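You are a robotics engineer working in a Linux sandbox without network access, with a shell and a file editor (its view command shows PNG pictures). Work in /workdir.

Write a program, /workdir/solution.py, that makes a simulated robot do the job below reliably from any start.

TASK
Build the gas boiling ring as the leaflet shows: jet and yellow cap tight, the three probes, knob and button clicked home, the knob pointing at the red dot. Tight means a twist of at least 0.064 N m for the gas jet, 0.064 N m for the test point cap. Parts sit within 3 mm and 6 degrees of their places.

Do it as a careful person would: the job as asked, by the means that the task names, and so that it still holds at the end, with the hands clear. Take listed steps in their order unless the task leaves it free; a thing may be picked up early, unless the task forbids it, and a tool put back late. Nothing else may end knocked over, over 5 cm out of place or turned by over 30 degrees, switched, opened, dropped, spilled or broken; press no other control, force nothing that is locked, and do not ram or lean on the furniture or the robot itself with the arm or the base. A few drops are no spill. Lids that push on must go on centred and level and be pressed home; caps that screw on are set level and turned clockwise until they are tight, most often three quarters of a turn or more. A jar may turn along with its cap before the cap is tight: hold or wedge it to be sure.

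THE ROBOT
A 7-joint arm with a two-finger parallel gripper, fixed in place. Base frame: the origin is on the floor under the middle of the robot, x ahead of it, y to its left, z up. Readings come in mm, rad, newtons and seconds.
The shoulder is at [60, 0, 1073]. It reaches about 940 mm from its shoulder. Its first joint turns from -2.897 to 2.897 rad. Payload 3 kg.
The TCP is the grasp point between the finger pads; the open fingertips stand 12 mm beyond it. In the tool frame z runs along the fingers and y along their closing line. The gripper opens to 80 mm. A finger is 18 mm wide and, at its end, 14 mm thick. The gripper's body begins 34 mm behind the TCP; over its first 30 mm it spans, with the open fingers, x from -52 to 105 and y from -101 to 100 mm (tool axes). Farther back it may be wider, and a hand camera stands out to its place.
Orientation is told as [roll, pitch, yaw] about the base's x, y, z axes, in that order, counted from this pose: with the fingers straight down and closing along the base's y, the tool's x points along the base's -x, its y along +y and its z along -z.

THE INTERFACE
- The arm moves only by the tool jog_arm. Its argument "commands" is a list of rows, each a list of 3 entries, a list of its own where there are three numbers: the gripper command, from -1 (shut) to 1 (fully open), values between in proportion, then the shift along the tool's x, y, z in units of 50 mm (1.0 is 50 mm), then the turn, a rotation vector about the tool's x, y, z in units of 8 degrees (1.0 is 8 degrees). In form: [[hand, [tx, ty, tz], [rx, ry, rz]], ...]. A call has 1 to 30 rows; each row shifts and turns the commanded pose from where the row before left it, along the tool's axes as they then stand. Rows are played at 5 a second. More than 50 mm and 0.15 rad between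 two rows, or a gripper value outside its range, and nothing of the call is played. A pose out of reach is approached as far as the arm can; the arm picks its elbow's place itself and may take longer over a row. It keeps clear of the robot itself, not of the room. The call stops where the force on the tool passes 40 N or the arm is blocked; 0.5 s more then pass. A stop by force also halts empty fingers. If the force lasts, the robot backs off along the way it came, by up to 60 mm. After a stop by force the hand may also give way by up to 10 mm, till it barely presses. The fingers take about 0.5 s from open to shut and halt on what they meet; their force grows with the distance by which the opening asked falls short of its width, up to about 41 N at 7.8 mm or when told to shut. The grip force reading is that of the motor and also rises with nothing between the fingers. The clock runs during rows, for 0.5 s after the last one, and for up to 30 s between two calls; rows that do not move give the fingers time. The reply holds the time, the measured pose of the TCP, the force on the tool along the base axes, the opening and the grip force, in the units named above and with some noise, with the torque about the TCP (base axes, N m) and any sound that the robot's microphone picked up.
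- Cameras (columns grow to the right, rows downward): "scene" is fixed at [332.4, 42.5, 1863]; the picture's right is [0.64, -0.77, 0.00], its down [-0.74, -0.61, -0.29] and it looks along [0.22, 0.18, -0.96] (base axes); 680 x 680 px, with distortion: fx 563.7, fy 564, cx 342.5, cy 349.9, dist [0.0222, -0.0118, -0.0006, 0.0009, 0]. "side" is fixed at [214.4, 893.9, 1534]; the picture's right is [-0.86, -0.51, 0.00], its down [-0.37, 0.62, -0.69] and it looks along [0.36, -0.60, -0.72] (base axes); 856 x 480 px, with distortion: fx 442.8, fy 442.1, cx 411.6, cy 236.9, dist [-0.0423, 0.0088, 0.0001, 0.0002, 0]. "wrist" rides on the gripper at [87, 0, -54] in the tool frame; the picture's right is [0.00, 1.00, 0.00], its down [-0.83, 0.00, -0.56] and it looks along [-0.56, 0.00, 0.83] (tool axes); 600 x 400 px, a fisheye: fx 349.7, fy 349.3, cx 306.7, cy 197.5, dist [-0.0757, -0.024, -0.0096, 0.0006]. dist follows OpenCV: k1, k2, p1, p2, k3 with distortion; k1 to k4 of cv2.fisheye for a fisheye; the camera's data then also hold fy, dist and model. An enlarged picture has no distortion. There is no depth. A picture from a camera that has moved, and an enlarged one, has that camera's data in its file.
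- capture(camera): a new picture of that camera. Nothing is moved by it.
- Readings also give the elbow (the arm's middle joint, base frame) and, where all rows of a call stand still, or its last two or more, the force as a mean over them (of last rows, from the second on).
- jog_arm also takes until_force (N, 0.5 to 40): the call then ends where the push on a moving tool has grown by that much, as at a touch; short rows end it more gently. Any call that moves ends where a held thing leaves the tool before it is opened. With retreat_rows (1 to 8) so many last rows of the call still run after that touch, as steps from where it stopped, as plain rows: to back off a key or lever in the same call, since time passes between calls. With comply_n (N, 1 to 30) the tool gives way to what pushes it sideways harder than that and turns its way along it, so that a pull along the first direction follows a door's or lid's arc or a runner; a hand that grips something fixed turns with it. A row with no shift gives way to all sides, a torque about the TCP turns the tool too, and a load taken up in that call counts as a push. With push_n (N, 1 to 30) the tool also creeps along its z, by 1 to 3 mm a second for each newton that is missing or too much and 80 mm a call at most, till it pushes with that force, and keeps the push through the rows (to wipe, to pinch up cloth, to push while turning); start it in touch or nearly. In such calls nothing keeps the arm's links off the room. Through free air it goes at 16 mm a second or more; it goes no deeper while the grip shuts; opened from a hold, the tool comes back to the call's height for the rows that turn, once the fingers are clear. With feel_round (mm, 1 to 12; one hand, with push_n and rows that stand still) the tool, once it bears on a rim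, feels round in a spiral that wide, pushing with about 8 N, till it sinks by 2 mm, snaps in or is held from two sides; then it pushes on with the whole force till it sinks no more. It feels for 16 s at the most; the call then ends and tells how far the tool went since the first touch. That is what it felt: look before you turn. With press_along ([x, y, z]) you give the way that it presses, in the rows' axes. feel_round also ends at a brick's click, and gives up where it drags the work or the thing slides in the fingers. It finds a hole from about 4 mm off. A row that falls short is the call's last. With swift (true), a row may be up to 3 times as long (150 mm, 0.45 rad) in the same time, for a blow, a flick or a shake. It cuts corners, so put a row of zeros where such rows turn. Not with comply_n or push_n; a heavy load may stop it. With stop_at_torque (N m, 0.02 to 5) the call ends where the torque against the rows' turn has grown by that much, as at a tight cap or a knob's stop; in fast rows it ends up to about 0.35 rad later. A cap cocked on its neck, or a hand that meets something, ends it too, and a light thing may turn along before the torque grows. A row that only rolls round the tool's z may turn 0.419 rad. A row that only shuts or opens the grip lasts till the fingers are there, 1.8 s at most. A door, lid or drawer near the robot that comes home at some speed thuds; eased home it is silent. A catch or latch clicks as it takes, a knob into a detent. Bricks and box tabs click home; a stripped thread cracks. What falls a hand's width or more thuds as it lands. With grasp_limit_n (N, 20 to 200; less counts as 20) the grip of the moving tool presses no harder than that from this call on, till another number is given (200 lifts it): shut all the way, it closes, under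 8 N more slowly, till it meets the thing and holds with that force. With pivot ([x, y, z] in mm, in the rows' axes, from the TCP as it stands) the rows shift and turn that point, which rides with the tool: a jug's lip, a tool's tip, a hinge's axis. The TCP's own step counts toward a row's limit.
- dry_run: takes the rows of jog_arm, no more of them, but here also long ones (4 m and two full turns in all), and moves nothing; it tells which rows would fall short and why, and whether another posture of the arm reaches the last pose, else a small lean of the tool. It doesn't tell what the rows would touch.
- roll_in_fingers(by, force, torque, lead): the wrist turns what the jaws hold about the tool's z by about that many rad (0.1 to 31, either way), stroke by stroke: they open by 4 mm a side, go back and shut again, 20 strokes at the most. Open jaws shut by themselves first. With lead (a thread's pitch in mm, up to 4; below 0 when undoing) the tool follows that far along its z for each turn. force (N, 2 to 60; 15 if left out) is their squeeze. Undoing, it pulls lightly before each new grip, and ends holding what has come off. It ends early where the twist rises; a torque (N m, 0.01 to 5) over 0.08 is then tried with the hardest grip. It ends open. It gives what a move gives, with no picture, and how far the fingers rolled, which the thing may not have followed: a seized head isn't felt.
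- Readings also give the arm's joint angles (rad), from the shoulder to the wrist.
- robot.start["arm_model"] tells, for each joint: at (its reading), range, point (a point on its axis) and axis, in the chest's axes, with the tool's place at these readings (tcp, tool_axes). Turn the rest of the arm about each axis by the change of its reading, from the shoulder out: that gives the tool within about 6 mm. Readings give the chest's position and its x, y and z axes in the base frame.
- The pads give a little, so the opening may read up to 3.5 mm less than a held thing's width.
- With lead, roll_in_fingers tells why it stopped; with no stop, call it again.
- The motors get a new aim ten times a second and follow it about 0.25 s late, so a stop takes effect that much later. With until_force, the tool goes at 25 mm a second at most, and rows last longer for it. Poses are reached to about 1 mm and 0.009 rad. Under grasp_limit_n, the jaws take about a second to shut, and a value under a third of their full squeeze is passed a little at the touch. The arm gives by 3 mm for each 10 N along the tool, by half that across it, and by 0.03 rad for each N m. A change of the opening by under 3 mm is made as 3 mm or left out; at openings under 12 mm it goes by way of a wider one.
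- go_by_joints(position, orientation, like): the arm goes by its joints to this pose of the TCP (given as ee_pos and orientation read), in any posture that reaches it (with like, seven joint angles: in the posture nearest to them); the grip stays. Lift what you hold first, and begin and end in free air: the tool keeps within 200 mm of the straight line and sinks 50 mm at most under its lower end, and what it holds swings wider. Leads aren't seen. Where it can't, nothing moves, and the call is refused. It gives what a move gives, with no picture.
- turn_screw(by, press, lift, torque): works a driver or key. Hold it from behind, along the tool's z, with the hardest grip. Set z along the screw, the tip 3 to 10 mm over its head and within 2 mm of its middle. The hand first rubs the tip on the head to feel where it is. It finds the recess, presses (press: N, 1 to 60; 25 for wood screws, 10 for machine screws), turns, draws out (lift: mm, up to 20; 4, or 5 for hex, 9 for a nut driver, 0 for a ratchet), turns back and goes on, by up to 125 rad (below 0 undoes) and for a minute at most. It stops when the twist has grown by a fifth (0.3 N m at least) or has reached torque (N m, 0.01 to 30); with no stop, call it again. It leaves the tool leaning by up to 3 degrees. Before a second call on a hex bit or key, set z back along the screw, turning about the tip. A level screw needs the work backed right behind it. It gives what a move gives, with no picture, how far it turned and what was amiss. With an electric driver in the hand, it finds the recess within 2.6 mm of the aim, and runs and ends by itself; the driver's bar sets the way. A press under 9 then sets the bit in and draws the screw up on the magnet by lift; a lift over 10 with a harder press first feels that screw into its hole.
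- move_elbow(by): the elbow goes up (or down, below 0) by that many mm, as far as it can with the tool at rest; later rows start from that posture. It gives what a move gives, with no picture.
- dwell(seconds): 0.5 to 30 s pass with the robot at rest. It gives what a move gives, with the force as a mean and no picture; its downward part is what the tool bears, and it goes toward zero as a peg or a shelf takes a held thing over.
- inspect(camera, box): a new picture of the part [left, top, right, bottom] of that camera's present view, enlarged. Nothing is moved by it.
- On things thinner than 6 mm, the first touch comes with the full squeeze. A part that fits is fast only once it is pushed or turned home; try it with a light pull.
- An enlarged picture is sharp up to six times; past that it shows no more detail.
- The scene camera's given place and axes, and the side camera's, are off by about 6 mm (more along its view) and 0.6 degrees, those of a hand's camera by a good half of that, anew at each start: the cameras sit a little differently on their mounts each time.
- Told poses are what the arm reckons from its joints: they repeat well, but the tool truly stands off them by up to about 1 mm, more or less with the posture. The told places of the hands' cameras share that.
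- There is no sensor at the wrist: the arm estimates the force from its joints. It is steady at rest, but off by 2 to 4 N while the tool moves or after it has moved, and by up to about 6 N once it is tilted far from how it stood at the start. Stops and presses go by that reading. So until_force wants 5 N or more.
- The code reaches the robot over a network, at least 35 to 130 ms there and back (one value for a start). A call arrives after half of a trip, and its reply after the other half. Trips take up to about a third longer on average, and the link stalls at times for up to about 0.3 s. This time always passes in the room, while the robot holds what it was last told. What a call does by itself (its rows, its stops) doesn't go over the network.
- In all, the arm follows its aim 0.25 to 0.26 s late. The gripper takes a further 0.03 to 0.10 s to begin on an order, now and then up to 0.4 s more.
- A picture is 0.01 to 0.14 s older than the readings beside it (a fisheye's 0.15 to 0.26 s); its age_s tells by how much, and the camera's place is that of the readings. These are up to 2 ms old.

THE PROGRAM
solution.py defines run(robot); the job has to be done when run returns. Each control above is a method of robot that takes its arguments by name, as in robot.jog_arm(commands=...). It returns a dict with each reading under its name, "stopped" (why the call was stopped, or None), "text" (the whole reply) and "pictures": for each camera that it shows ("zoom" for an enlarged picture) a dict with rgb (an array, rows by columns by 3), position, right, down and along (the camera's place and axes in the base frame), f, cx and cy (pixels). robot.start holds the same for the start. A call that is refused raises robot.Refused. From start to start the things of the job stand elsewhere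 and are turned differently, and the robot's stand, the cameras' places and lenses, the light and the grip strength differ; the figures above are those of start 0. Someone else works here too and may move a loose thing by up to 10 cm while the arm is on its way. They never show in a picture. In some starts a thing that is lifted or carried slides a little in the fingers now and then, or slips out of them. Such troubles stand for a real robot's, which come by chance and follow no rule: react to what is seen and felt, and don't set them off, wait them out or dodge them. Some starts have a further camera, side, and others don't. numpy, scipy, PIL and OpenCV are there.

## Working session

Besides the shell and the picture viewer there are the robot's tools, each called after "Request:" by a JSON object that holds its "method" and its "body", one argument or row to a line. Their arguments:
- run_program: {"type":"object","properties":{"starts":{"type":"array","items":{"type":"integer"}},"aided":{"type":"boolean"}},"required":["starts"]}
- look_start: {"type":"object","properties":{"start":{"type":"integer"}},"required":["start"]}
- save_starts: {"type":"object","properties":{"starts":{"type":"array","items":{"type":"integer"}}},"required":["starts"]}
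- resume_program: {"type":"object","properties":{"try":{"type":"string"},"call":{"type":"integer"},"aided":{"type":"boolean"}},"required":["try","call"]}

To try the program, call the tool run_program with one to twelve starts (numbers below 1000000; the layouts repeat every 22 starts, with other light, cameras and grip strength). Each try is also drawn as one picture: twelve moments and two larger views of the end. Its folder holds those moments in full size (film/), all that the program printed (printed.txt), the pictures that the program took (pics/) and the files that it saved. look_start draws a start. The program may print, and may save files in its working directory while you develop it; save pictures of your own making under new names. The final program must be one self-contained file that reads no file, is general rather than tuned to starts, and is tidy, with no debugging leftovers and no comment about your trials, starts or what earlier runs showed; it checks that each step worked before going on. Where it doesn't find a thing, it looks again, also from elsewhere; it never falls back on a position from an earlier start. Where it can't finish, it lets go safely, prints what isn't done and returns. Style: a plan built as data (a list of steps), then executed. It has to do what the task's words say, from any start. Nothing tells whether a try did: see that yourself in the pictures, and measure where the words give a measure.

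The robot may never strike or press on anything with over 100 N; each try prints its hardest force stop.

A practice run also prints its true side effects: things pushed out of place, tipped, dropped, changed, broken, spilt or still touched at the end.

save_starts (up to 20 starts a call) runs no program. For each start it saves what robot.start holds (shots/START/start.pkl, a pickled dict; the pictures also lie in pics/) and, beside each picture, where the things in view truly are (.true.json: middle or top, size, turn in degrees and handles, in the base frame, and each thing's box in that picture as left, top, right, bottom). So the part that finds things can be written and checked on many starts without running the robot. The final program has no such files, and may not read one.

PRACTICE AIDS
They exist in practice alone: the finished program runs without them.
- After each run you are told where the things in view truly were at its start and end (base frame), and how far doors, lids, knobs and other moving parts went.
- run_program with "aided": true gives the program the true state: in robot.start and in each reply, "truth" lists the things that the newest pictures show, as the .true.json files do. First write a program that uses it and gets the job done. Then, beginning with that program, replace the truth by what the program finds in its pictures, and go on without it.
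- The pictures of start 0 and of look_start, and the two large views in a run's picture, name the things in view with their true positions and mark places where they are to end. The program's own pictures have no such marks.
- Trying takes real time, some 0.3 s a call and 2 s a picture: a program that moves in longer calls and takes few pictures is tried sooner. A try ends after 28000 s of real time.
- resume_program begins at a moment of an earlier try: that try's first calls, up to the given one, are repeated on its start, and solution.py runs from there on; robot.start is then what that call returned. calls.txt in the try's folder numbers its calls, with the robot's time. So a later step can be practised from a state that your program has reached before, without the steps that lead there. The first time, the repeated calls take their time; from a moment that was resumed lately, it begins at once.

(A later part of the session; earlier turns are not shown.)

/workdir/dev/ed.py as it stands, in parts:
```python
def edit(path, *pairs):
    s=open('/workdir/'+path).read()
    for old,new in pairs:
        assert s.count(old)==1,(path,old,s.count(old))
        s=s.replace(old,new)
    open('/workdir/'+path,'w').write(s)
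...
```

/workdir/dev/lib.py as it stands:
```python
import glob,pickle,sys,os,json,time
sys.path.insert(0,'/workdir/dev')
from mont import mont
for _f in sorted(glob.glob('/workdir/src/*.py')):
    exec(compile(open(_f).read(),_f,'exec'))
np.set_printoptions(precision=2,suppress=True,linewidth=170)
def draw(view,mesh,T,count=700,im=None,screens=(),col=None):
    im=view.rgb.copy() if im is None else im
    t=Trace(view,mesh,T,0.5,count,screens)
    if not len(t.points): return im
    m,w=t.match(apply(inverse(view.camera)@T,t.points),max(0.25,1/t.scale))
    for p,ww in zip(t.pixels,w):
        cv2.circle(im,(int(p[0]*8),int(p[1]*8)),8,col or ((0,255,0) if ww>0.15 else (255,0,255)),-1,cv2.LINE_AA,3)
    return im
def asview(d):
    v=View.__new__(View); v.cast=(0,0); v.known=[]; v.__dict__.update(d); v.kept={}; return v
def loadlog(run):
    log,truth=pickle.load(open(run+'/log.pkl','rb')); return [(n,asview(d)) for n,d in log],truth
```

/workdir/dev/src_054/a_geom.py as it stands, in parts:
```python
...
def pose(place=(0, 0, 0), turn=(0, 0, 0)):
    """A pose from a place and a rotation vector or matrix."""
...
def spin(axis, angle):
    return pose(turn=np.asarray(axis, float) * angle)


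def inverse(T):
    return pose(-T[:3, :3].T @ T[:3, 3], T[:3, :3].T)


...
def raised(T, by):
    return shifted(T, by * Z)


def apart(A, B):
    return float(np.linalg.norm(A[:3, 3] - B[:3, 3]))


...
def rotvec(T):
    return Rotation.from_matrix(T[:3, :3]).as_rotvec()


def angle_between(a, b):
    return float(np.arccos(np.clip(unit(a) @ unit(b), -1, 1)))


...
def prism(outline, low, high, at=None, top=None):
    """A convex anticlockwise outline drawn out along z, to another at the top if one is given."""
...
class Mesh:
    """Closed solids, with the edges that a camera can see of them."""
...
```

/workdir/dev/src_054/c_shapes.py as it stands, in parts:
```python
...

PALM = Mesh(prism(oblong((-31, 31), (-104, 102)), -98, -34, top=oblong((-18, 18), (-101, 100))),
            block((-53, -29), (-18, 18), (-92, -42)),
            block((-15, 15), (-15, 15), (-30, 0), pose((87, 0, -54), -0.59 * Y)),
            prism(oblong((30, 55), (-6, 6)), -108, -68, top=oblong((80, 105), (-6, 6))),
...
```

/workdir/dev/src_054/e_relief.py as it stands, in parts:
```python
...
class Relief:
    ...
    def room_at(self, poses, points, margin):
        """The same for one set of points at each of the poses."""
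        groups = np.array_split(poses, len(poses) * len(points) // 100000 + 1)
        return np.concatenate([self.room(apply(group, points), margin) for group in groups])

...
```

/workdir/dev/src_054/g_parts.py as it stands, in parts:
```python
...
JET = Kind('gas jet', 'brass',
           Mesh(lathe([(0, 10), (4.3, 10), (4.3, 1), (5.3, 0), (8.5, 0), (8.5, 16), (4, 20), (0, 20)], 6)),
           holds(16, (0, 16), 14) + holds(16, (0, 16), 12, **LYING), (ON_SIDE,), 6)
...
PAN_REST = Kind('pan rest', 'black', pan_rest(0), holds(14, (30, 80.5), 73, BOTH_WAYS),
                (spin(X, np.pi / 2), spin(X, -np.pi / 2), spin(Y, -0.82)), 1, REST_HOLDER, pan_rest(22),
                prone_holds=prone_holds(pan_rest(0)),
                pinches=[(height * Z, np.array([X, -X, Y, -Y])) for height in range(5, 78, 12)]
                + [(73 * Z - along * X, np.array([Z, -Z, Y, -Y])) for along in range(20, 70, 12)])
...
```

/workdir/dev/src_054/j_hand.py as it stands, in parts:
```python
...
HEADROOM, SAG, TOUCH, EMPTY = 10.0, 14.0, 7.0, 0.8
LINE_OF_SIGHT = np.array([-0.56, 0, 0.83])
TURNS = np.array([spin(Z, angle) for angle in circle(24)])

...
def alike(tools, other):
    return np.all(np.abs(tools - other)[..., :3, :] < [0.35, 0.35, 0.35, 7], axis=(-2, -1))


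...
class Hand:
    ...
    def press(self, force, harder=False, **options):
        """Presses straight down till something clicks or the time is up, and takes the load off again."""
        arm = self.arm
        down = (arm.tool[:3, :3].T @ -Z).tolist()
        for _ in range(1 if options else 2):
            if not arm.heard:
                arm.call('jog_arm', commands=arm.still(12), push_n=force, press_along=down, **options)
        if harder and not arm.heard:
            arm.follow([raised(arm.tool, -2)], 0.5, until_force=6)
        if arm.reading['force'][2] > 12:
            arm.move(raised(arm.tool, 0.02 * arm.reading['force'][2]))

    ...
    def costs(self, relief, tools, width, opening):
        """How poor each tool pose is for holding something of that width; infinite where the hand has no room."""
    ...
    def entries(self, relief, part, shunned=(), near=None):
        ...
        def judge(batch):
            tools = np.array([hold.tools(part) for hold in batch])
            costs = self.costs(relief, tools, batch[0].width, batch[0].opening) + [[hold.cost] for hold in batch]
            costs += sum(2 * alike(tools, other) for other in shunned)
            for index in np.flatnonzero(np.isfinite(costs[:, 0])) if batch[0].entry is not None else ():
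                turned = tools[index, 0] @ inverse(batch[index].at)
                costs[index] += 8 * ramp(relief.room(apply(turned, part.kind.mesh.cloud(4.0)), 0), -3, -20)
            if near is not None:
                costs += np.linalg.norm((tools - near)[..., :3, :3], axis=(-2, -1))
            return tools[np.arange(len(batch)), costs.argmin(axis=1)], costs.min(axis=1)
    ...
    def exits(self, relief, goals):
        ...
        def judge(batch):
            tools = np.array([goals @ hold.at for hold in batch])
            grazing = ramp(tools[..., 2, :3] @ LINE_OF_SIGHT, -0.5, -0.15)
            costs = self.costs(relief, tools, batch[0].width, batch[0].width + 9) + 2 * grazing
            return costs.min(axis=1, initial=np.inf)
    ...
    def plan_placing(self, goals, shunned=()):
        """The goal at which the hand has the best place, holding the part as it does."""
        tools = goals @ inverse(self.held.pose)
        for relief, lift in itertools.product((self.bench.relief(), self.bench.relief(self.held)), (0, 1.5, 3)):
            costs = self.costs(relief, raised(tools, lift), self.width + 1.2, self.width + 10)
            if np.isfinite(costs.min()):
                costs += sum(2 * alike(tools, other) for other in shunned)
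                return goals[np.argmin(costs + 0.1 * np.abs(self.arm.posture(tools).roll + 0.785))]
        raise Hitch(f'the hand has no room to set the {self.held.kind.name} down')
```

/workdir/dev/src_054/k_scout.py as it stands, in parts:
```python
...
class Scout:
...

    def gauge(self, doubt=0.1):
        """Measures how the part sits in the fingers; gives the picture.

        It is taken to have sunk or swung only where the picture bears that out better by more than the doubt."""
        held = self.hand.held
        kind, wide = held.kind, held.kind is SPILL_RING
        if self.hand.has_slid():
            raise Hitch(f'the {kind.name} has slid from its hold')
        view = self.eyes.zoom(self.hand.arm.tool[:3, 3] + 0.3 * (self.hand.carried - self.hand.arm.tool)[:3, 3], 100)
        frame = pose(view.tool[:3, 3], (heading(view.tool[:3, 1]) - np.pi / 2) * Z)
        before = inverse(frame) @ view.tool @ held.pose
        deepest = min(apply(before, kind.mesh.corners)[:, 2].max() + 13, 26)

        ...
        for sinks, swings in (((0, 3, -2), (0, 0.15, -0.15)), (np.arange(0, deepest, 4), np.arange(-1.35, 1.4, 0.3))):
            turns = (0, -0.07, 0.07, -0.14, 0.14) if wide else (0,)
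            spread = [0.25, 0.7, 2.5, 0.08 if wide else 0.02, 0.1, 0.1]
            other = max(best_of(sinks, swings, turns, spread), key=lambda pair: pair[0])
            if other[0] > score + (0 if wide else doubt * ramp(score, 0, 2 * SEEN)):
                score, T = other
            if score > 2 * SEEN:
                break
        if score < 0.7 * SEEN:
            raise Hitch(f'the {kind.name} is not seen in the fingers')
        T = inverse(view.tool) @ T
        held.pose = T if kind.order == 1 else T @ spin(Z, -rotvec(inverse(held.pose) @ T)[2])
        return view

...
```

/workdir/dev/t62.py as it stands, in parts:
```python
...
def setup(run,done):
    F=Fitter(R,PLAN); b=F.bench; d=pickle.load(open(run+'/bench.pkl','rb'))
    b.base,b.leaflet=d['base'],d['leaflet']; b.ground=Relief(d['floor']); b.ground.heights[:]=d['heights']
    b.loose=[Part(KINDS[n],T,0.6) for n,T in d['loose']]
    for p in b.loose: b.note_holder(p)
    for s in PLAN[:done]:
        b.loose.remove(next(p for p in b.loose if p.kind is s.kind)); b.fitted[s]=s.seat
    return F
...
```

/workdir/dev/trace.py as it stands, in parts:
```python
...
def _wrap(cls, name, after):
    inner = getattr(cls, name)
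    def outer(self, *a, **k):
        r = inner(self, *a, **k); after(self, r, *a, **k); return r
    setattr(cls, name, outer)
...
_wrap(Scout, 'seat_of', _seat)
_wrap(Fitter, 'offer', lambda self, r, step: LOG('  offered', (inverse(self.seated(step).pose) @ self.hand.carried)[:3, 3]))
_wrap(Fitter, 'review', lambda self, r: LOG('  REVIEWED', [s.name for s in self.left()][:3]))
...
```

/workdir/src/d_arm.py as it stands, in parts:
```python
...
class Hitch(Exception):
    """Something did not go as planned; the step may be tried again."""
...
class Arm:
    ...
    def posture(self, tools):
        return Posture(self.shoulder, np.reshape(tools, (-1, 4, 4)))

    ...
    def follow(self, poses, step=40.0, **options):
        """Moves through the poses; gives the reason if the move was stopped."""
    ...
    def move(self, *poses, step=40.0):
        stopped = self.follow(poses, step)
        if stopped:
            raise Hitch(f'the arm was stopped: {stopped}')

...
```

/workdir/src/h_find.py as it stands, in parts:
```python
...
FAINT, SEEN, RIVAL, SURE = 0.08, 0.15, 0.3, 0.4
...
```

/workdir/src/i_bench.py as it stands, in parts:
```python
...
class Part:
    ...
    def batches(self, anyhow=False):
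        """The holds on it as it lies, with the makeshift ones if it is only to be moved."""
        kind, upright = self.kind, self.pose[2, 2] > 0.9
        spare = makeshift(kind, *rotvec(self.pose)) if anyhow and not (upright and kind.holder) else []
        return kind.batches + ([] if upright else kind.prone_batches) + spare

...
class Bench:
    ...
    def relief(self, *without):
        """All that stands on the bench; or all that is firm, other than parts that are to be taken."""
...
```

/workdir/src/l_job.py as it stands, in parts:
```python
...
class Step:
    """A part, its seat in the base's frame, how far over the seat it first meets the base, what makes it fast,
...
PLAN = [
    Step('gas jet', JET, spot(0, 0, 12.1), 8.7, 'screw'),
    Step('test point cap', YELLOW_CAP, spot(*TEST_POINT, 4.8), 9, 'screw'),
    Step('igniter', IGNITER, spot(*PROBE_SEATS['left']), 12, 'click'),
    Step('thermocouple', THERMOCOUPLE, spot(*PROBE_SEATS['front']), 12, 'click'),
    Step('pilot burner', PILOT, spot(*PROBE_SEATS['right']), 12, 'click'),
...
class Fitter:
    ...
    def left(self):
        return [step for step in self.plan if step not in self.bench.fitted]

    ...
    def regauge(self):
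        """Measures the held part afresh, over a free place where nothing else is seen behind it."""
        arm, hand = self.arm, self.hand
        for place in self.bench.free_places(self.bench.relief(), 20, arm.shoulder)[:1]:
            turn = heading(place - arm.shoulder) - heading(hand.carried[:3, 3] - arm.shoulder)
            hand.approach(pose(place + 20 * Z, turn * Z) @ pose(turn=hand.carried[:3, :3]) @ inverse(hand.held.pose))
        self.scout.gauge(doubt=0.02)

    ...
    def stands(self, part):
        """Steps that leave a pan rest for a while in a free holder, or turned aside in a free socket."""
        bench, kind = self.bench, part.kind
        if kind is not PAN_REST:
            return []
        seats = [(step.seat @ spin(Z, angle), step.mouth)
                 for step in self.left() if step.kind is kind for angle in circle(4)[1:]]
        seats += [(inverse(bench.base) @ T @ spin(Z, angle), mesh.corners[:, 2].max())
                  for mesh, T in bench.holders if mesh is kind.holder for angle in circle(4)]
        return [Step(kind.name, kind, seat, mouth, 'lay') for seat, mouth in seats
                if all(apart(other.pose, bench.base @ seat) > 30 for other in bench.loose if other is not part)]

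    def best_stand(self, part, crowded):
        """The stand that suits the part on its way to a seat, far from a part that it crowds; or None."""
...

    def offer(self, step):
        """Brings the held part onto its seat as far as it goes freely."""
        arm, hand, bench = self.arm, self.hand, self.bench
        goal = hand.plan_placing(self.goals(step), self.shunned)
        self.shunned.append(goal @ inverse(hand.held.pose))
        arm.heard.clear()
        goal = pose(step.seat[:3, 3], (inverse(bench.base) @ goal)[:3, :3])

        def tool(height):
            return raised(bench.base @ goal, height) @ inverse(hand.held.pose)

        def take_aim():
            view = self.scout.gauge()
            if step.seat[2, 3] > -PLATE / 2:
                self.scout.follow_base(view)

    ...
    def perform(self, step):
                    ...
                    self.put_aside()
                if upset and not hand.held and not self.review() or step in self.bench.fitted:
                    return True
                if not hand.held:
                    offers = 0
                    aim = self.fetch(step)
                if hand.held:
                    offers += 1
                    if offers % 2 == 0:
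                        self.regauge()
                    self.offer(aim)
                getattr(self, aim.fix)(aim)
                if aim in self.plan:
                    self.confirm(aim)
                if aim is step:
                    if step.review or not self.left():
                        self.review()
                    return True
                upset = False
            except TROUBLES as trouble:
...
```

```bash
cd /workdir && cat runs/062_start111/printed.txt; grep -n "40 N" runs/062_start111/trace.txt | cut -c1-200; awk '/STEP gas knob/{f=1} f' runs/062_start111/trace.txt | cut -c1-220
```

```text
spark button: the arm was stopped: stopped in row 3: the force on the tool passed its limit at 40 N (the readings are from after the stop); the commanded pose is now the measured one
spark button: the arm was stopped: stopped in row 2: the force on the tool passed its limit at 40 N (the readings are from after the stop); the commanded pose is now the measured one
The boiling ring is built.
170:[267]     jog_arm {} [365.8, 635.5, 782.2] F [-0.5, -0.9, 1.1] w 56.8 ['stopped in row 1: the force on the tool passed its limit at 40 N (the readings are from after the stop)']
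339:[539]     jog_arm {} [412.4, 218.4, 826.3] F [-1.0, -1.2, -0.4] w 16.8 ['stopped in row 3: the force on the tool passed its limit at 40 N (the readings are from after the stop)']
340:[539] HITCH the arm was stopped: stopped in row 3: the force on the tool passed its limit at 40 N (the readings are from after the stop); the commanded pose is now the measured one
354:[556]     jog_arm {} [410.0, 218.1, 826.3] F [1.0, -1.5, -0.8] w 16.6 ['heard: pop', 'stopped in row 2: the force on the tool passed its limit at 40 N (the readings are from after the stop)']
355:[556] HITCH the arm was stopped: stopped in row 2: the force on the tool passed its limit at 40 N (the readings are from after the stop); the commanded pose is now the measured one
366:[570]     jog_arm {'push_n': 30} [413.0, 215.5, 826.5] F [1.3, -1.3, 0.4] w 16.6 ['heard: snap', 'stopped in row 9: the force on the tool passed its limit at 40 N (the readings are from after the 
[511] STEP gas knob True clock 1093 real 2605
[514]   refine spark button True 0.66 at [478.3 -67.8 756.2] tilt 0
[514]   plan cost 0.9 at [ 0. -0. 15.] hold lean 0 tool x [ 0.4 -0.9 -0. ] z [-0.  0. -1.]
[517]   refine spark button True 0.56 at [478.5 -67.2 755.4] tilt 1
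[517]   plan cost 1.0 at [ 0. -0. 15.] hold lean 0 tool x [ 0.5 -0.9 -0. ] z [-0.  0. -1.]
[522]   lower 0.4 [0.6 0.2] F [0.2, -2.1, -0.1]
[523]   grasp 16.6/18 gap 16 skew 0.0 [ 0.1  0.7 15.4]
[527]   gauge [ 0.8 -0.6 -0.3] [ 0.1  0.  -0. ] 0.51 0.51 n10 at [411.9 217.7 856.1] tilt 0
[527]      base 0.41 [-0.2 -0.3 -0.2]
[532]   lower -0.4 [0.6 0.1] F [0.0, -2.3, -0.5]
[533]   gauge [ 0.1 -0.1  0. ] [-0.1  0.   0. ] 0.52 0.55 n10 at [412.5 217.2 834.7] tilt 0
[533]      base 0.32 [ 0.1 -0.4 -0.1]
[537]     jog_arm {'until_force': 7.0} [412.3, 217.7, 829.9] F [1.0, -0.8, -0.9] w 16.6 ['stopped in row 3: touch']
[537]   lower 2.6 [-0.4  0.1] F [1.0, -0.8, -0.9]
[537]   offered [-0.2 -0.4  0.6]
[538]     jog_arm {'push_n': 30} [412.1, 218.0, 828.2] F [-9.0, -7.9, 30.2] w 16.8 ['heard: snap']
[539]     jog_arm {} [412.4, 218.4, 826.3] F [-1.0, -1.2, -0.4] w 16.8 ['stopped in row 3: the force on the tool passed its limit at 40 N (the readings are from after the stop)']
[539] HITCH the arm was stopped: stopped in row 3: the force on the tool passed its limit at 40 N (the readings are from after the stop); the commanded pose is now the measured one
[540]     jog_arm {} [412.9, 218.0, 868.8] F [0.9, -2.0, -0.5] w 16.8 ['heard: pop']
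[540]   RECOVERED True
[542]   gauge [ 0.1  0.  -1.9] [-0.  0.  0.] 0.51 0.53 n10 at [ 542.8 -126.7  781. ] tilt 0
[544]   gauge [ 0.3  0.  -0.2] [-0.  0.  0.] 0.57 0.57 n10 at [412.3 217.  855.8] tilt 0
[544]      base 0.45 [ 0.1  1.  -0.1]
[549]   lower -0.7 [-0.4 -0.4] F [0.4, -2.3, -1.9]
[550]   gauge [ 0.1  0.  -0.1] [-0.1  0.   0. ] 0.53 0.53 n10 at [411.8 217.3 834.5] tilt 1
[550]      base 0.49 [-0.   0.5 -0.1]
[553]     jog_arm {'until_force': 7.0} [411.4, 219.2, 834.8] F [0.9, -1.4, -0.4] w 16.8 ['stopped in row 4: touch']
[553]   lower 9.6 [0.3 0. ] F [0.9, -1.4, -0.4]
[554]     jog_arm {'push_n': 8, 'feel_round': 4} [409.8, 218.1, 827.5] F [0.7, -1.3, -1.7] w 16.8 ['stopped in row 12: it sank and bears again, or is held from two sides']
[554]   offered [ 1.  -1.3  0.3]
[555]     jog_arm {'push_n': 30} [409.6, 218.0, 826.2] F [-8.6, -5.0, 30.3] w 16.6 ['heard: snap']
[556]     jog_arm {} [410.0, 218.1, 826.3] F [1.0, -1.5, -0.8] w 16.6 ['heard: pop', 'stopped in row 2: the force on the tool passed its limit at 40 N (the readings are from after the stop)']
[556] HITCH the arm was stopped: stopped in row 2: the force on the tool passed its limit at 40 N (the readings are from after the stop); the commanded pose is now the measured one
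[557]   RECOVERED True
[559]   gauge [-0.5 -0.  -0.4] [-0.2 -2.  -0. ] 0.45 0.56 n10 at [412.  218.7 864.4] tilt 2
[559]      base 0.47 [-1.2 -1.3  0.3]
[564]   lower -0.3 [0.  0.1] F [1.1, -3.3, 0.2]
[565]   gauge [ 0.1  0.  -0. ] [-0.1 -0.  -0. ] 0.55 0.56 n10 at [410.7 217.4 835.3] tilt 0
[565]      base 0.38 [-0.2  0.2  0.4]
[568]     jog_arm {'until_force': 7.0} [411.6, 216.2, 832.9] F [0.3, -2.5, -0.3] w 16.6 ['stopped in row 6: touch']
[568]   lower 7.8 [-0.  -0.3] F [0.3, -2.5, -0.3]
[569]     jog_arm {'push_n': 8, 'feel_round': 4} [412.8, 215.0, 826.3] F [0.3, -3.5, 3.5] w 16.6 ['stopped in row 12: it sank and bears again, or is held from two sides']
[569]   offered [ 1.7  1.  -0.8]
[570]     jog_arm {'push_n': 30} [413.0, 215.5, 826.5] F [1.3, -1.3, 0.4] w 16.6 ['heard: snap', 'stopped in row 9: the force on the tool passed its limit at 40 N (the readings are from after the stop)']
[573]      base 0.34 [ 0.5 -0.3  0.2]
[573]   seat spark button [-0.1 -0.1 -0.3] [-0.1  0.4 -1.3] 0.61
[575]      base 0.47 [ 1.4  0.5 -0.8]
[575]   seat pan rest 4 [ 0.8  1.7 -1.4] [ 1.  -1.7 -0. ] 0.51
[575]   seat pan rest 3 [ 0.4 -1.  -2. ] [-1.1 -0.7 -0.1] 0.45
[575]   seat pan rest 2 [ 0.2 -0.9 -2.8] [-0.1 -0.4 -0.9] 0.53
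[575]   seat pan rest 1 [-0.6  1.  -2.2] [0.7 0.8 0.7] 0.46
[575]   seat burner cap [-0.5  0.2  3.1] [-2.7  2.2 -0.4] 0.40
[577]   seat burner cap [-0.   1.5  0.7] [-0.7  0.6  0.2] 0.46
[577]   seat spill ring [ 0.3 -0.8 -0.6] [ 0.9 -0.3 -0.2] 0.50
[577]   REVIEWED []
[577] STEP spark button True clock 1210 real 2854
[579]   RECOVERED False
```

```bash
cd /workdir && cat src/d_arm.py; grep -h -B1 -A1 "40 N" runs/05[0-9]*/trace.txt runs/06*/trace.txt | grep -A1 "push_n': 30" | grep "jog_arm {}" | cut -c1-200 | head
```

```text
# ---------------------------------------------------------------- the arm

DOWN = pose(turn=np.diag([-1.0, 1.0, -1.0]))
UPPER_ARM, FOREARM, WRIST_ASIDE, WRIST_ALONG = 326.6, 392.8, 88.0, 207.0
ROW_MM, ROW_RAD = 50.0, np.radians(8)
EASY_JOINTS = [-0.3, 0.0, 2.4, 0.0, 1.0, 0.0]


class Hitch(Exception):
    """Something did not go as planned; the step may be tried again."""


class Posture:
    """How the arm stands, elbow up, for each of a stack of tool poses."""

    def __init__(self, shoulder, tools):
        x, y, z, place = np.moveaxis(tools[:, :3], -1, 0)
        hub = place - WRIST_ALONG * z - shoulder
        hinge = np.cross(Z, unit(hub * [1, 1, 0]))
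        for _ in range(12):
            aside = unit(np.cross(z, hinge))
            wrist = hub - WRIST_ASIDE * aside
            span, out = np.linalg.norm(wrist, axis=1), unit(wrist * [1, 1, 0])
            bend = np.arccos(np.clip((span ** 2 + FOREARM ** 2 - UPPER_ARM ** 2) / (2 * span * FOREARM), -1, 1))
            slope = (np.arcsin(wrist[:, 2] / span) - bend - 0.212)[:, None]
            fore, side = out * np.cos(slope) + Z * np.sin(slope), np.cross(Z, out)
            square = np.cross(fore, z)
            hinge = unit(0.15 * hinge + square * np.where(dot(square, side) < 0, -1, 1)[:, None])
        self.azimuth = np.arctan2(out[:, 1], out[:, 0])
        self.roll = wrapped(np.arctan2(dot(y, aside), -dot(x, aside)) + 0.785) - 0.785
        nod = np.arctan2(dot(square, hinge), dot(fore, z))
        twist = np.arccos(np.clip(dot(side, hinge), -1, 1))
        rolled = np.abs(self.roll + 0.785) + 0.2 * twist
        loads = np.array([ramp(span, 660, 717), ramp(span, 330, 225), ramp(rolled, 2.15, 2.75),
                          ramp(nod, 0.5, -0.5), ramp(nod, 2.4, 3.05), ramp(twist, 0.9, 1.7)])
        self.strain = np.where(loads.max(axis=0) < 1, np.sum(loads ** 2, axis=0), np.inf)
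        joints = [wrist + across * hinge - back * fore for across in (-70, 0, 70) for back in (0, 110, 220)]
        self.joints = shoulder + np.stack(joints + [hub, (hub + wrist) / 2], axis=1)


class Arm:
    """The robot's controls, in terms of tool poses."""

    def __init__(self, robot):
        self.robot, self.reading, self.grip, self.heard, self.wound = robot, robot.start, 1.0, [], False
        self.shoulder = np.add(robot.start['chest position'], robot.start['arm_model']['point'][0])

    @property
    def tool(self):
        turn = Rotation.from_euler('xyz', self.reading['orientation']).as_matrix()
        return pose(self.reading['ee_pos'], turn) @ DOWN

    @property
    def opening(self):
        return self.reading['grip_width']

    def posture(self, tools):
        return Posture(self.shoulder, np.reshape(tools, (-1, 4, 4)))

    def call(self, control, **arguments):
        try:
            reply = getattr(self.robot, control)(**arguments)
        except self.robot.Refused as refusal:
            self.reading = self.robot.dwell(seconds=0.5)
            raise Hitch(f'{control} was refused: {refusal}') from refusal
        if 'ee_pos' in reply:
            self.reading = reply
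            self.wound |= 'out of reach' in reply['text']
        self.heard += [line for line in reply['text'].splitlines() if line.startswith('heard')]
        return reply

    def still(self, count):
        return [[self.grip, [0, 0, 0], [0, 0, 0]]] * count

    def rows(self, poses, step=40.0, turn=0.13):
        """The rows that lead from where the tool stands through the poses."""
        rows, last = [], self.tool
        for target in poses:
            change = inverse(last) @ target
            shift, rotation = change[:3, 3], rotvec(change)
            count = int(max(np.linalg.norm(shift) / step, np.linalg.norm(rotation) / turn)) + 1
            for i in range(count):
                along = pose(turn=rotation * i / count)[:3, :3].T @ shift / count
                rows.append([self.grip, (along / ROW_MM).tolist(), (rotation / count / ROW_RAD).tolist()])
            last = target
        return rows

    def follow(self, poses, step=40.0, **options):
        """Moves through the poses; gives the reason if the move was stopped."""
        rows = self.rows(poses, step) + self.still(2)
        for first in range(0, len(rows), 30):
            stopped = self.call('jog_arm', commands=rows[first:first + 30], **options)['stopped']
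            if stopped:
                return stopped
        return None

    def move(self, *poses, step=40.0):
        stopped = self.follow(poses, step)
        if stopped:
            raise Hitch(f'the arm was stopped: {stopped}')

    def set_jaws(self, opening, **options):
        self.grip = float(np.clip(opening / 40 - 1, -1, 1))
        self.call('jog_arm', commands=self.still(3), **options)

    def lift_elbow(self):
        """Brings the elbow back up where it has sunk to one side."""
        if abs(self.reading['joint angles'][2]) > 0.8:
            self.wound |= abs(self.call('move_elbow', by=200)['joint angles'][2]) > 1.5

    def tool_at(self, joints):
        """Roughly where the tool stands at those joint angles."""
        start, model = self.robot.start, self.robot.start['arm_model']
        T = pose(start['chest position'], np.transpose(start['chest axes']))
        for angle, point, axis in zip(joints - model['at'], model['point'], model['axis']):
            T = T @ pose(point) @ spin(axis, angle) @ inverse(pose(point))
        return T @ pose(model['tcp'], np.transpose(model['tool_axes']))

    def hoisted(self, joints):
        """Those joint angles, with the shoulder's changed so as to bring a low tool up to the shoulder's height."""
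        choices = joints + np.linspace(-0.5, 0.5, 21)[:, None] * np.eye(7)[1]
        return min(choices, key=lambda choice: abs(choice[1] - joints[1])
                   + max(self.shoulder[2] - self.tool_at(choice)[2, 3], 0) / 100)

    def unwind(self):
        """Lifts the hand high, and takes an arm that has run into its joints' ends back to an easy posture."""
        self.follow([raised(self.tool, max((self.shoulder - self.tool[:3, 3])[2], 0))], 25)
        least, most = np.transpose(self.robot.start['arm_model']['range'])
        first = np.clip(self.reading['joint angles'], least + 0.1, most - 0.1)
        last = [heading(self.tool[:3, 3] - self.shoulder), *EASY_JOINTS]
        for joints in map(self.hoisted, np.linspace(first, last, 2 + int(np.abs(last - first).max() / 0.5))):
            tool = self.tool_at(joints)
            turn = Rotation.from_matrix((tool @ DOWN)[:3, :3]).as_euler('xyz').tolist()
            try:
                self.call('go_by_joints', position=tool[:3, 3].tolist(), orientation=turn, like=joints.tolist())
            except Hitch:
                self.follow([tool])
        self.wound = False

    def between(self, start, end, step, turn):
        """Poses on the way from one to another: round the shoulder, and rolling the way that the last joint allows."""
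        def swivel(angle):
            return pose(self.shoulder, angle * Z) @ pose(-self.shoulder)

        ends = self.posture([start, end])
        sweep, allowed = np.diff(ends.azimuth)[0], np.diff(ends.roll)[0]
        last = swivel(-sweep) @ end
        lean = rotvec(swing(start[:3, 2], last[:3, 2]))
        roll = allowed + wrapped(rotvec(inverse(pose(turn=lean) @ start) @ last)[2] - allowed)
        count = max(apart(start, end) * (1 + sweep ** 2 / 16) / step, (np.linalg.norm(lean) + abs(roll - sweep)) / turn)
        poses = []
        for share in np.linspace(0, 1, int(count) + 2):
            T = pose(turn=lean * share) @ start @ spin(Z, roll * share)
            T[:3, 3] = start[:3, 3] + share * (last - start)[:3, 3]
            poses.append(swivel(sweep * share) @ T)
        return np.array(poses)
[539]     jog_arm {} [412.4, 218.4, 826.3] F [-1.0, -1.2, -0.4] w 16.8 ['stopped in row 3: the force on the tool passed its limit at 40 N (the readings are from after the stop)']
[556]     jog_arm {} [410.0, 218.1, 826.3] F [1.0, -1.5, -0.8] w 16.6 ['heard: pop', 'stopped in row 2: the force on the tool passed its limit at 40 N (the readings are from after the stop)']
```

```bash
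cd /workdir && sed -n 255,272p runs/062_start111/calls.txt; sed -n 160,180p runs/062_start111/trace.txt | cut -c1-200; grep -h "40 N" runs/05[0-9]*/trace.txt runs/06*/trace.txt | grep -v HITCH | cut -c1-150
```

```text
255 647.5 s inspect
256 651.4 s jog_arm
257 652.6 s jog_arm
258 652.6 s inspect
259 657.2 s jog_arm
260 658.7 s jog_arm
261 658.8 s inspect
262 662.8 s jog_arm
263 664.1 s jog_arm
264 665.5 s jog_arm
265 667.5 s jog_arm
266 669.0 s jog_arm
267 669.8 s jog_arm
268 671.4 s jog_arm
269 675.4 s jog_arm
270 675.5 s inspect
271 677.4 s jog_arm
272 678.8 s jog_arm
[252]   lower 2.1 [-0.3  0.1] F [-2.6, -2.7, -0.3]
[252]   offered [ 0.1 -0.4  0.4]
[255]      base 0.42 [-0.5  0.6 -0.4]
[255]   seat spill ring [-0.4  0.5 -0.1] [ 0.1  0.  -1.7] 0.50
[255] STEP spill ring True clock 648 real 1945
[258]   refine burner body True 0.56 at [365.1 635.  762.8] tilt 0
[258]   plan cost 0.6 at [ 0.  0. 42.] hold lean 0 tool x [ 0.9 -0.4 -0. ] z [-0.  0. -1.]
[261]   refine burner body True 0.56 at [364.9 635.5 762. ] tilt 1
[261]   plan cost 0.8 at [ 0.  0. 42.] hold lean 0 tool x [ 0.9 -0.5 -0. ] z [-0.  0. -1.]
[266]   lower -0.1 [ 0.7 -0.1] F [1.4, -0.7, 1.7]
[267]     jog_arm {} [365.8, 635.5, 782.2] F [-0.5, -0.9, 1.1] w 56.8 ['stopped in row 1: the force on the tool passed its limit at 40 N (the readings are from after the stop)']
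[267]   grasp 56.8/58 gap 16 skew 0.0 [-0.5  0.3 42.2]
[270]   gauge [ 0.7 -0.3  0.1] [0.  0.1 0. ] 0.49 0.56 n10 at [540.9 308.4 888.8] tilt 0
[270]      base 0.51 [-0.1  0.3 -0.4]
[275]   lower -0.3 [-0.5 -0.4] F [-0.4, -0.7, 0.3]
[276]   gauge [-0.  0. -0.] [-0.   0.1  0. ] 0.49 0.57 n10 at [540.7 308.8 849. ] tilt 1
[276]      base 0.53 [-0.  -0.4 -0.2]
[280]     jog_arm {'until_force': 7.0} [541.2, 308.9, 852.3] F [-0.3, -1.1, 0.8] w 56.8 ['stopped in row 4: touch']
[280]   lower 1.8 [-0.1  0.3] F [-0.3, -1.1, 0.8]
[280]   offered [-0.3  0.1 -0.2]
[283]      base 0.55 [ 0.1  0.5 -0.2]
[457]     jog_arm {} [390.5, -328.0, 760.8] F [-0.6, 0.7, -0.7] w 53.9 ['stopped in row 1: the force on the tool passed its limit at 40 N (the reading
[615]     jog_arm {'push_n': 30} [350.1, 445.1, 826.8] F [1.0, 0.0, 1.6] w 17.2 ['heard: snap', 'stopped in row 8: the force on the tool passed its li
[515]     jog_arm {} [763.9, 220.9, 822.7] F [-0.8, 0.8, 2.6] w 52.5 ['stopped in row 1: the force on the tool passed its limit at 40 N (the readings 
[476]     jog_arm {} [432.7, -227.8, 751.9] F [-2.0, 0.1, 3.5] w 57.4 ['stopped in row 1: the force on the tool passed its limit at 40 N (the readings
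[128]     jog_arm {'push_n': 8, 'feel_round': 4} [691.2, 229.9, 837.2] F [-1.0, -1.1, 0.6] w 16.1 ['stopped in row 7: the force on the tool passed its
[267]     jog_arm {} [365.8, 635.5, 782.2] F [-0.5, -0.9, 1.1] w 56.8 ['stopped in row 1: the force on the tool passed its limit at 40 N (the readings
[539]     jog_arm {} [412.4, 218.4, 826.3] F [-1.0, -1.2, -0.4] w 16.8 ['stopped in row 3: the force on the tool passed its limit at 40 N (the reading
[556]     jog_arm {} [410.0, 218.1, 826.3] F [1.0, -1.5, -0.8] w 16.6 ['heard: pop', 'stopped in row 2: the force on the tool passed its limit at 40 N
[570]     jog_arm {'push_n': 30} [413.0, 215.5, 826.5] F [1.3, -1.3, 0.4] w 16.6 ['heard: snap', 'stopped in row 9: the force on the tool passed its l
```

```bash
cd /workdir && grep -oh "heard[^']*" runs/0*/trace.txt | sort | uniq -c | sort -rn | head; grep -n "heard" src/*.py; grep -h "pop" runs/0*/trace.txt | cut -c1-170 | head -20
```

```text
    450 heard: snap
      2 heard: pop
      1 heard: thud
src/d_arm.py:47:        self.robot, self.reading, self.grip, self.heard, self.wound = robot, robot.start, 1.0, [], False
src/d_arm.py:71:        self.heard += [line for line in reply['text'].splitlines() if line.startswith('heard')]
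src/j_hand.py:113:            if not arm.heard:
src/j_hand.py:115:        if harder and not arm.heard:
src/l_job.py:242:        arm.heard.clear()
src/l_job.py:292:            if arm.heard:
[540]     jog_arm {} [412.9, 218.0, 868.8] F [0.9, -2.0, -0.5] w 16.8 ['heard: pop']
[556]     jog_arm {} [410.0, 218.1, 826.3] F [1.0, -1.5, -0.8] w 16.6 ['heard: pop', 'stopped in row 2: the force on the tool passed its limit at 40 N (the readings are f
```

```bash
cd /workdir && cp -r src dev/src_062 && cat > /tmp/e1.py <<'EOF'
import sys; sys.path.insert(0,'dev')
from ed import edit
edit('src/c_shapes.py',
("PALM = Mesh(prism(", "CAMERA = pose((87, 0, -54), -0.59 * Y)\nLINE_OF_SIGHT = np.linspace(8 * Z, CAMERA[:3, 3], 30)\nPALM = Mesh(prism("),
("(-30, 0), pose((87, 0, -54), -0.59 * Y)),", "(-30, 0), CAMERA),"))
edit('src/d_arm.py',
("self.grip, self.heard, self.wound = robot, robot.start, 1.0, [], False", "self.grip, self.clicked, self.wound = robot, robot.start, 1.0, False, False"),
("        self.heard += [line for line in reply['text'].splitlines() if line.startswith('heard')]\n",
 "        heard = ' '.join(line for line in reply['text'].splitlines() if line.startswith('heard'))\n"
 "        self.clicked = (self.clicked or 'snap' in heard or 'click' in heard) and 'pop' not in heard\n"))
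edit('src/j_hand.py',
("LINE_OF_SIGHT = np.array([-0.56, 0, 0.83])\n", ""),
("tools[..., 2, :3] @ LINE_OF_SIGHT", "tools[..., 2, :3] @ CAMERA[:3, 2]"),
("            if not arm.heard:", "            if not arm.clicked:"),
("        if harder and not arm.heard:", "        if harder and not arm.clicked:"),
("            arm.move(raised(arm.tool, 0.02 * arm.reading['force'][2]))", "            arm.follow([raised(arm.tool, 0.02 * arm.reading['force'][2])])"),
('''"""The goal at which the hand has the best place, holding the part as it does."""''',
 '''"""The goal at which the hand has the best place and its camera a free view, holding the part as it does."""'''),
("                costs += sum(2 * alike(tools, other) for other in shunned)\n                return goals",
 "                costs += sum(2 * alike(tools, other) for other in shunned)\n                costs += 2 * (relief.room_at(raised(tools, 12), LINE_OF_SIGHT, 4) < 0)\n                return goals"))
edit('src/k_scout.py',
("    def gauge(self, doubt=0.1):", "    def gauge(self, doubt=0.1, known=False):"),
('''        It is taken to have sunk or swung only where the picture bears that out better by more than the doubt."""''',
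 '''        It is taken to have sunk or swung only where the picture bears that out better by more than the doubt.
        If the picture does not show it, it will do that its pose is known from just before."""'''),
("""        if score < 0.7 * SEEN:
            raise Hitch(f'the {kind.name} is not seen in the fingers')
        T = inverse(view.tool) @ T
        held.pose = T if kind.order == 1 else T @ spin(Z, -rotvec(inverse(held.pose) @ T)[2])
""", """        if score > 0.7 * SEEN:
            T = inverse(view.tool) @ T
            held.pose = T if kind.order == 1 else T @ spin(Z, -rotvec(inverse(held.pose) @ T)[2])
        elif not known:
            raise Hitch(f'the {kind.name} is not seen in the fingers')
"""))
edit('src/l_job.py',
("        arm.heard.clear()\n", "        arm.clicked = False\n"),
("            if arm.heard:", "            if arm.clicked:"),
('''    def offer(self, step):
        """Brings the held part onto its seat as far as it goes freely."""
        arm, hand, bench = self.arm, self.hand, self.bench
''', '''    def offer(self, step, afresh):
        """Brings the held part onto its seat as far as it goes freely; measures it afresh first, if asked to."""
        arm, hand, bench = self.arm, self.hand, self.bench
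        if afresh:
            self.regauge()
'''),
("            view = self.scout.gauge()\n            if step.seat", "            view = self.scout.gauge(known=afresh)\n            if step.seat"),
("""                    if offers % 2 == 0:
                        self.regauge()
                    self.offer(aim)
""", """                    self.offer(aim, afresh=offers % 2 == 0)
"""),
('''        """Steps that leave a pan rest for a while in a free holder, or turned aside in a free socket."""''',
 '''        """Steps that leave a pan rest for a while in a free holder, or turned aside in a free socket.

        The hand needs room to turn round what is still to be screwed on."""'''),
("""        return [Step(kind.name, kind, seat, mouth, 'lay') for seat, mouth in seats
                if all(apart(other.pose, bench.base @ seat) > 30 for other in bench.loose if other is not part)]
""", """        return [Step(kind.name, kind, seat, mouth, 'lay') for seat, mouth in seats
                if all(apart(other.pose, bench.base @ seat) > 30 for other in bench.loose if other is not part)
                and all(apart(step.seat, seat) > 100 for step in self.left() if step.fix == 'screw')]
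"""))
edit('dev/trace.py', ("_wrap(Fitter, 'offer', lambda self, r, step:", "_wrap(Fitter, 'offer', lambda self, r, step, **k:"))
EOF
python /tmp/e1.py && python dev/build.py dev/trace.py && grep -n "def apart" -A3 src/a_geom.py && grep -n "def apply" -A5 src/a_geom.py && grep -n "def raised" -A5 src/a_geom.py && cat dev/build.py && cat dev/t62.py | head -40; grep -n "heard\|LINE_OF" src/*.py dev/trace.py dev/res.py
```

```text
2565 lines
53:def apart(A, B):
54-    return float(np.linalg.norm(A[:3, 3] - B[:3, 3]))
55-
56-
39:def apply(T, points):
40-    """The points as placed by a pose, or by each of a stack of poses."""
41-    place = T[:3, 3] if T.ndim == 2 else T[:, None, :3, 3]
42-    return np.asarray(points, float) @ np.swapaxes(T[..., :3, :3], -1, -2) + place
43-
44-
49:def raised(T, by):
50-    return shifted(T, by * Z)
51-
52-
53-def apart(A, B):
54-    return float(np.linalg.norm(A[:3, 3] - B[:3, 3]))
import glob,sys
s=''.join(open(f).read() for f in sorted(glob.glob('/workdir/src/*.py')))
for extra in sys.argv[1:]: s+='\n\n'+open(extra).read()
open('/workdir/solution.py','w').write(s)
print(len(s.split('\n')),'lines')
from lib import *
import resource,pickle
class R:
    start=pickle.load(open(sorted(glob.glob('shots/*/start.pkl'))[0],'rb'))
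    class Refused(Exception): pass
def mem(): return resource.getrusage(resource.RUSAGE_SELF).ru_maxrss//1024
KINDS={k.name:k for k in list(globals().values()) if isinstance(k,Kind)}
def setup(run,done):
    F=Fitter(R,PLAN); b=F.bench; d=pickle.load(open(run+'/bench.pkl','rb'))
    b.base,b.leaflet=d['base'],d['leaflet']; b.ground=Relief(d['floor']); b.ground.heights[:]=d['heights']
    b.loose=[Part(KINDS[n],T,0.6) for n,T in d['loose']]
    for p in b.loose: b.note_holder(p)
    for s in PLAN[:done]:
        b.loose.remove(next(p for p in b.loose if p.kind is s.kind)); b.fitted[s]=s.seat
    return F
if __name__=='__main__':
    F=setup('runs/052_start84',6); b,h=F.bench,F.hand; s=PLAN[6]
    p=next(p for p in b.loose if p.kind is BODY); p.pose=shifted(p.pose,np.array([955.1,69.1,762])-p.middle)
    def T(name,f):
        t=time.time(); r=f(); print(name,f'{time.time()-t:.1f}s',mem(),'MB',r if not isinstance(r,np.ndarray) else r[0],flush=True); return r
    print(mem())
    T('grip',lambda:h.plan_grip(p,F.goals(s)).cost)
    T('batches',lambda:(len(p.batches(True)),sum(map(len,p.batches(True)))))
    if T('can_take',lambda:h.can_take(p)):
        T('halt',lambda:h.plan_halt(p,F.goals(s)))
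    else: T('room',lambda:F.make_room(p))
src/c_shapes.py:23:LINE_OF_SIGHT = np.linspace(8 * Z, CAMERA[:3, 3], 30)
src/d_arm.py:71:        heard = ' '.join(line for line in reply['text'].splitlines() if line.startswith('heard'))
src/d_arm.py:72:        self.clicked = (self.clicked or 'snap' in heard or 'click' in heard) and 'pop' not in heard
src/j_hand.py:294:                costs += 2 * (relief.room_at(raised(tools, 12), LINE_OF_SIGHT, 4) < 0)
dev/trace.py:25:    odd = [l.replace('the force on the tool changed by as much as was asked', 'touch').split('; the commanded')[0] for l in r['text'].split('\n') if l.startswith(('heard', 'stopped', 'rolled', 'note')) or 'short' in l]
```

```bash
cd /workdir && cat > dev/t80.py <<'EOF'
from t62 import *
for run in ['runs/062_start110','runs/062_start111','runs/062_start108','runs/062_start104']:
  for i,s in enumerate(PLAN):
    if s.kind.order==1: continue
    F=setup(run,i); b,h=F.bench,F.hand
    p=next(p for p in b.loose if p.kind is s.kind)
    hold=s.kind.batches[0][0]
    if s.kind is JET: hold=min((x for bt in JET.batches for x in bt),key=lambda x:abs(np.degrees(angle_between(-x.at[:3,2],Z))-30))
    b.loose.remove(p); h.held=Part(s.kind,inverse(hold.at)); h.width=hold.width
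    goals=F.goals(s); tools=goals@hold.at; rel=b.relief()
    c=h.costs(rel,tools,h.width+1.2,h.width+10)+0.1*np.abs(F.arm.posture(tools).roll+0.785)
    blk=rel.room_at(raised(tools,12),LINE_OF_SIGHT,4)<0
    a,bb=np.argmin(c),np.argmin(c+2*blk)
    print(run[-3:],s.name,'feasible',np.isfinite(c).sum(),'blocked',(blk&np.isfinite(c)).sum(),f'{c[a]:.2f} {c[bb]:.2f}', 'CHANGED' if a!=bb else '')
F=setup('runs/062_start110',0); p=next(p for p in F.bench.loose if p.kind is PAN_REST)
print(sorted({tuple(np.round(s.seat[:2,3])) for s in F.stands(p)}))
EOF
PYTHONPATH=dev:$PYTHONPATH python dev/t80.py
```

```text
110 gas jet feasible 9 blocked 0 0.14 0.14 
110 test point cap feasible 21 blocked 0 0.01 0.01 
110 igniter feasible 21 blocked 0 0.00 0.00 
110 thermocouple feasible 21 blocked 0 0.00 0.00 
110 pilot burner feasible 21 blocked 0 0.01 0.01 
110 spill ring feasible 6 blocked 0 1.11 1.11 
110 burner body feasible 11 blocked 0 0.04 0.04 
110 flame ring feasible 11 blocked 0 0.50 0.50 
110 burner cap feasible 0 blocked 0 inf inf 
110 knob bezel feasible 0 blocked 0 inf inf 
110 spark button feasible 6 blocked 0 0.05 0.05 
111 gas jet feasible 7 blocked 0 0.17 0.17 
111 test point cap feasible 21 blocked 0 0.01 0.01 
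111 igniter feasible 21 blocked 0 0.00 0.00 
111 thermocouple feasible 21 blocked 0 0.00 0.00 
111 pilot burner feasible 21 blocked 0 0.01 0.01 
111 spill ring feasible 6 blocked 0 1.11 1.11 
111 burner body feasible 11 blocked 0 0.05 0.05 
111 flame ring feasible 11 blocked 0 0.50 0.50 
111 burner cap feasible 0 blocked 0 inf inf 
111 knob bezel feasible 0 blocked 0 inf inf 
111 spark button feasible 6 blocked 0 0.11 0.11 
108 gas jet feasible 8 blocked 0 0.16 0.16 
108 test point cap feasible 21 blocked 0 0.01 0.01 
108 igniter feasible 21 blocked 0 0.01 0.01 
108 thermocouple feasible 21 blocked 0 0.01 0.01 
108 pilot burner feasible 21 blocked 0 0.00 0.00 
108 spill ring feasible 7 blocked 0 1.10 1.10 
108 burner body feasible 10 blocked 0 0.03 0.03 
108 flame ring feasible 10 blocked 0 0.49 0.49 
108 burner cap feasible 0 blocked 0 inf inf 
108 knob bezel feasible 0 blocked 0 inf inf 
108 spark button feasible 5 blocked 0 0.08 0.08 
104 gas jet feasible 9 blocked 0 0.15 0.15 
104 test point cap feasible 21 blocked 0 0.01 0.01 
104 igniter feasible 21 blocked 0 0.00 0.00 
104 thermocouple feasible 21 blocked 0 0.00 0.00 
104 pilot burner feasible 21 blocked 0 0.01 0.01 
104 spill ring feasible 5 blocked 0 1.09 1.09 
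104 burner body feasible 10 blocked 0 0.02 0.02 
104 flame ring feasible 10 blocked 0 0.48 0.48 
104 burner cap feasible 0 blocked 0 inf inf 
104 knob bezel feasible 0 blocked 0 inf inf 
104 spark button feasible 5 blocked 0 0.03 0.03 
[(np.float64(-79.0), np.float64(79.0)), (np.float64(79.0), np.float64(-79.0)), (np.float64(79.0), np.float64(79.0)), (np.float64(357.0), np.float64(126.0))]
```

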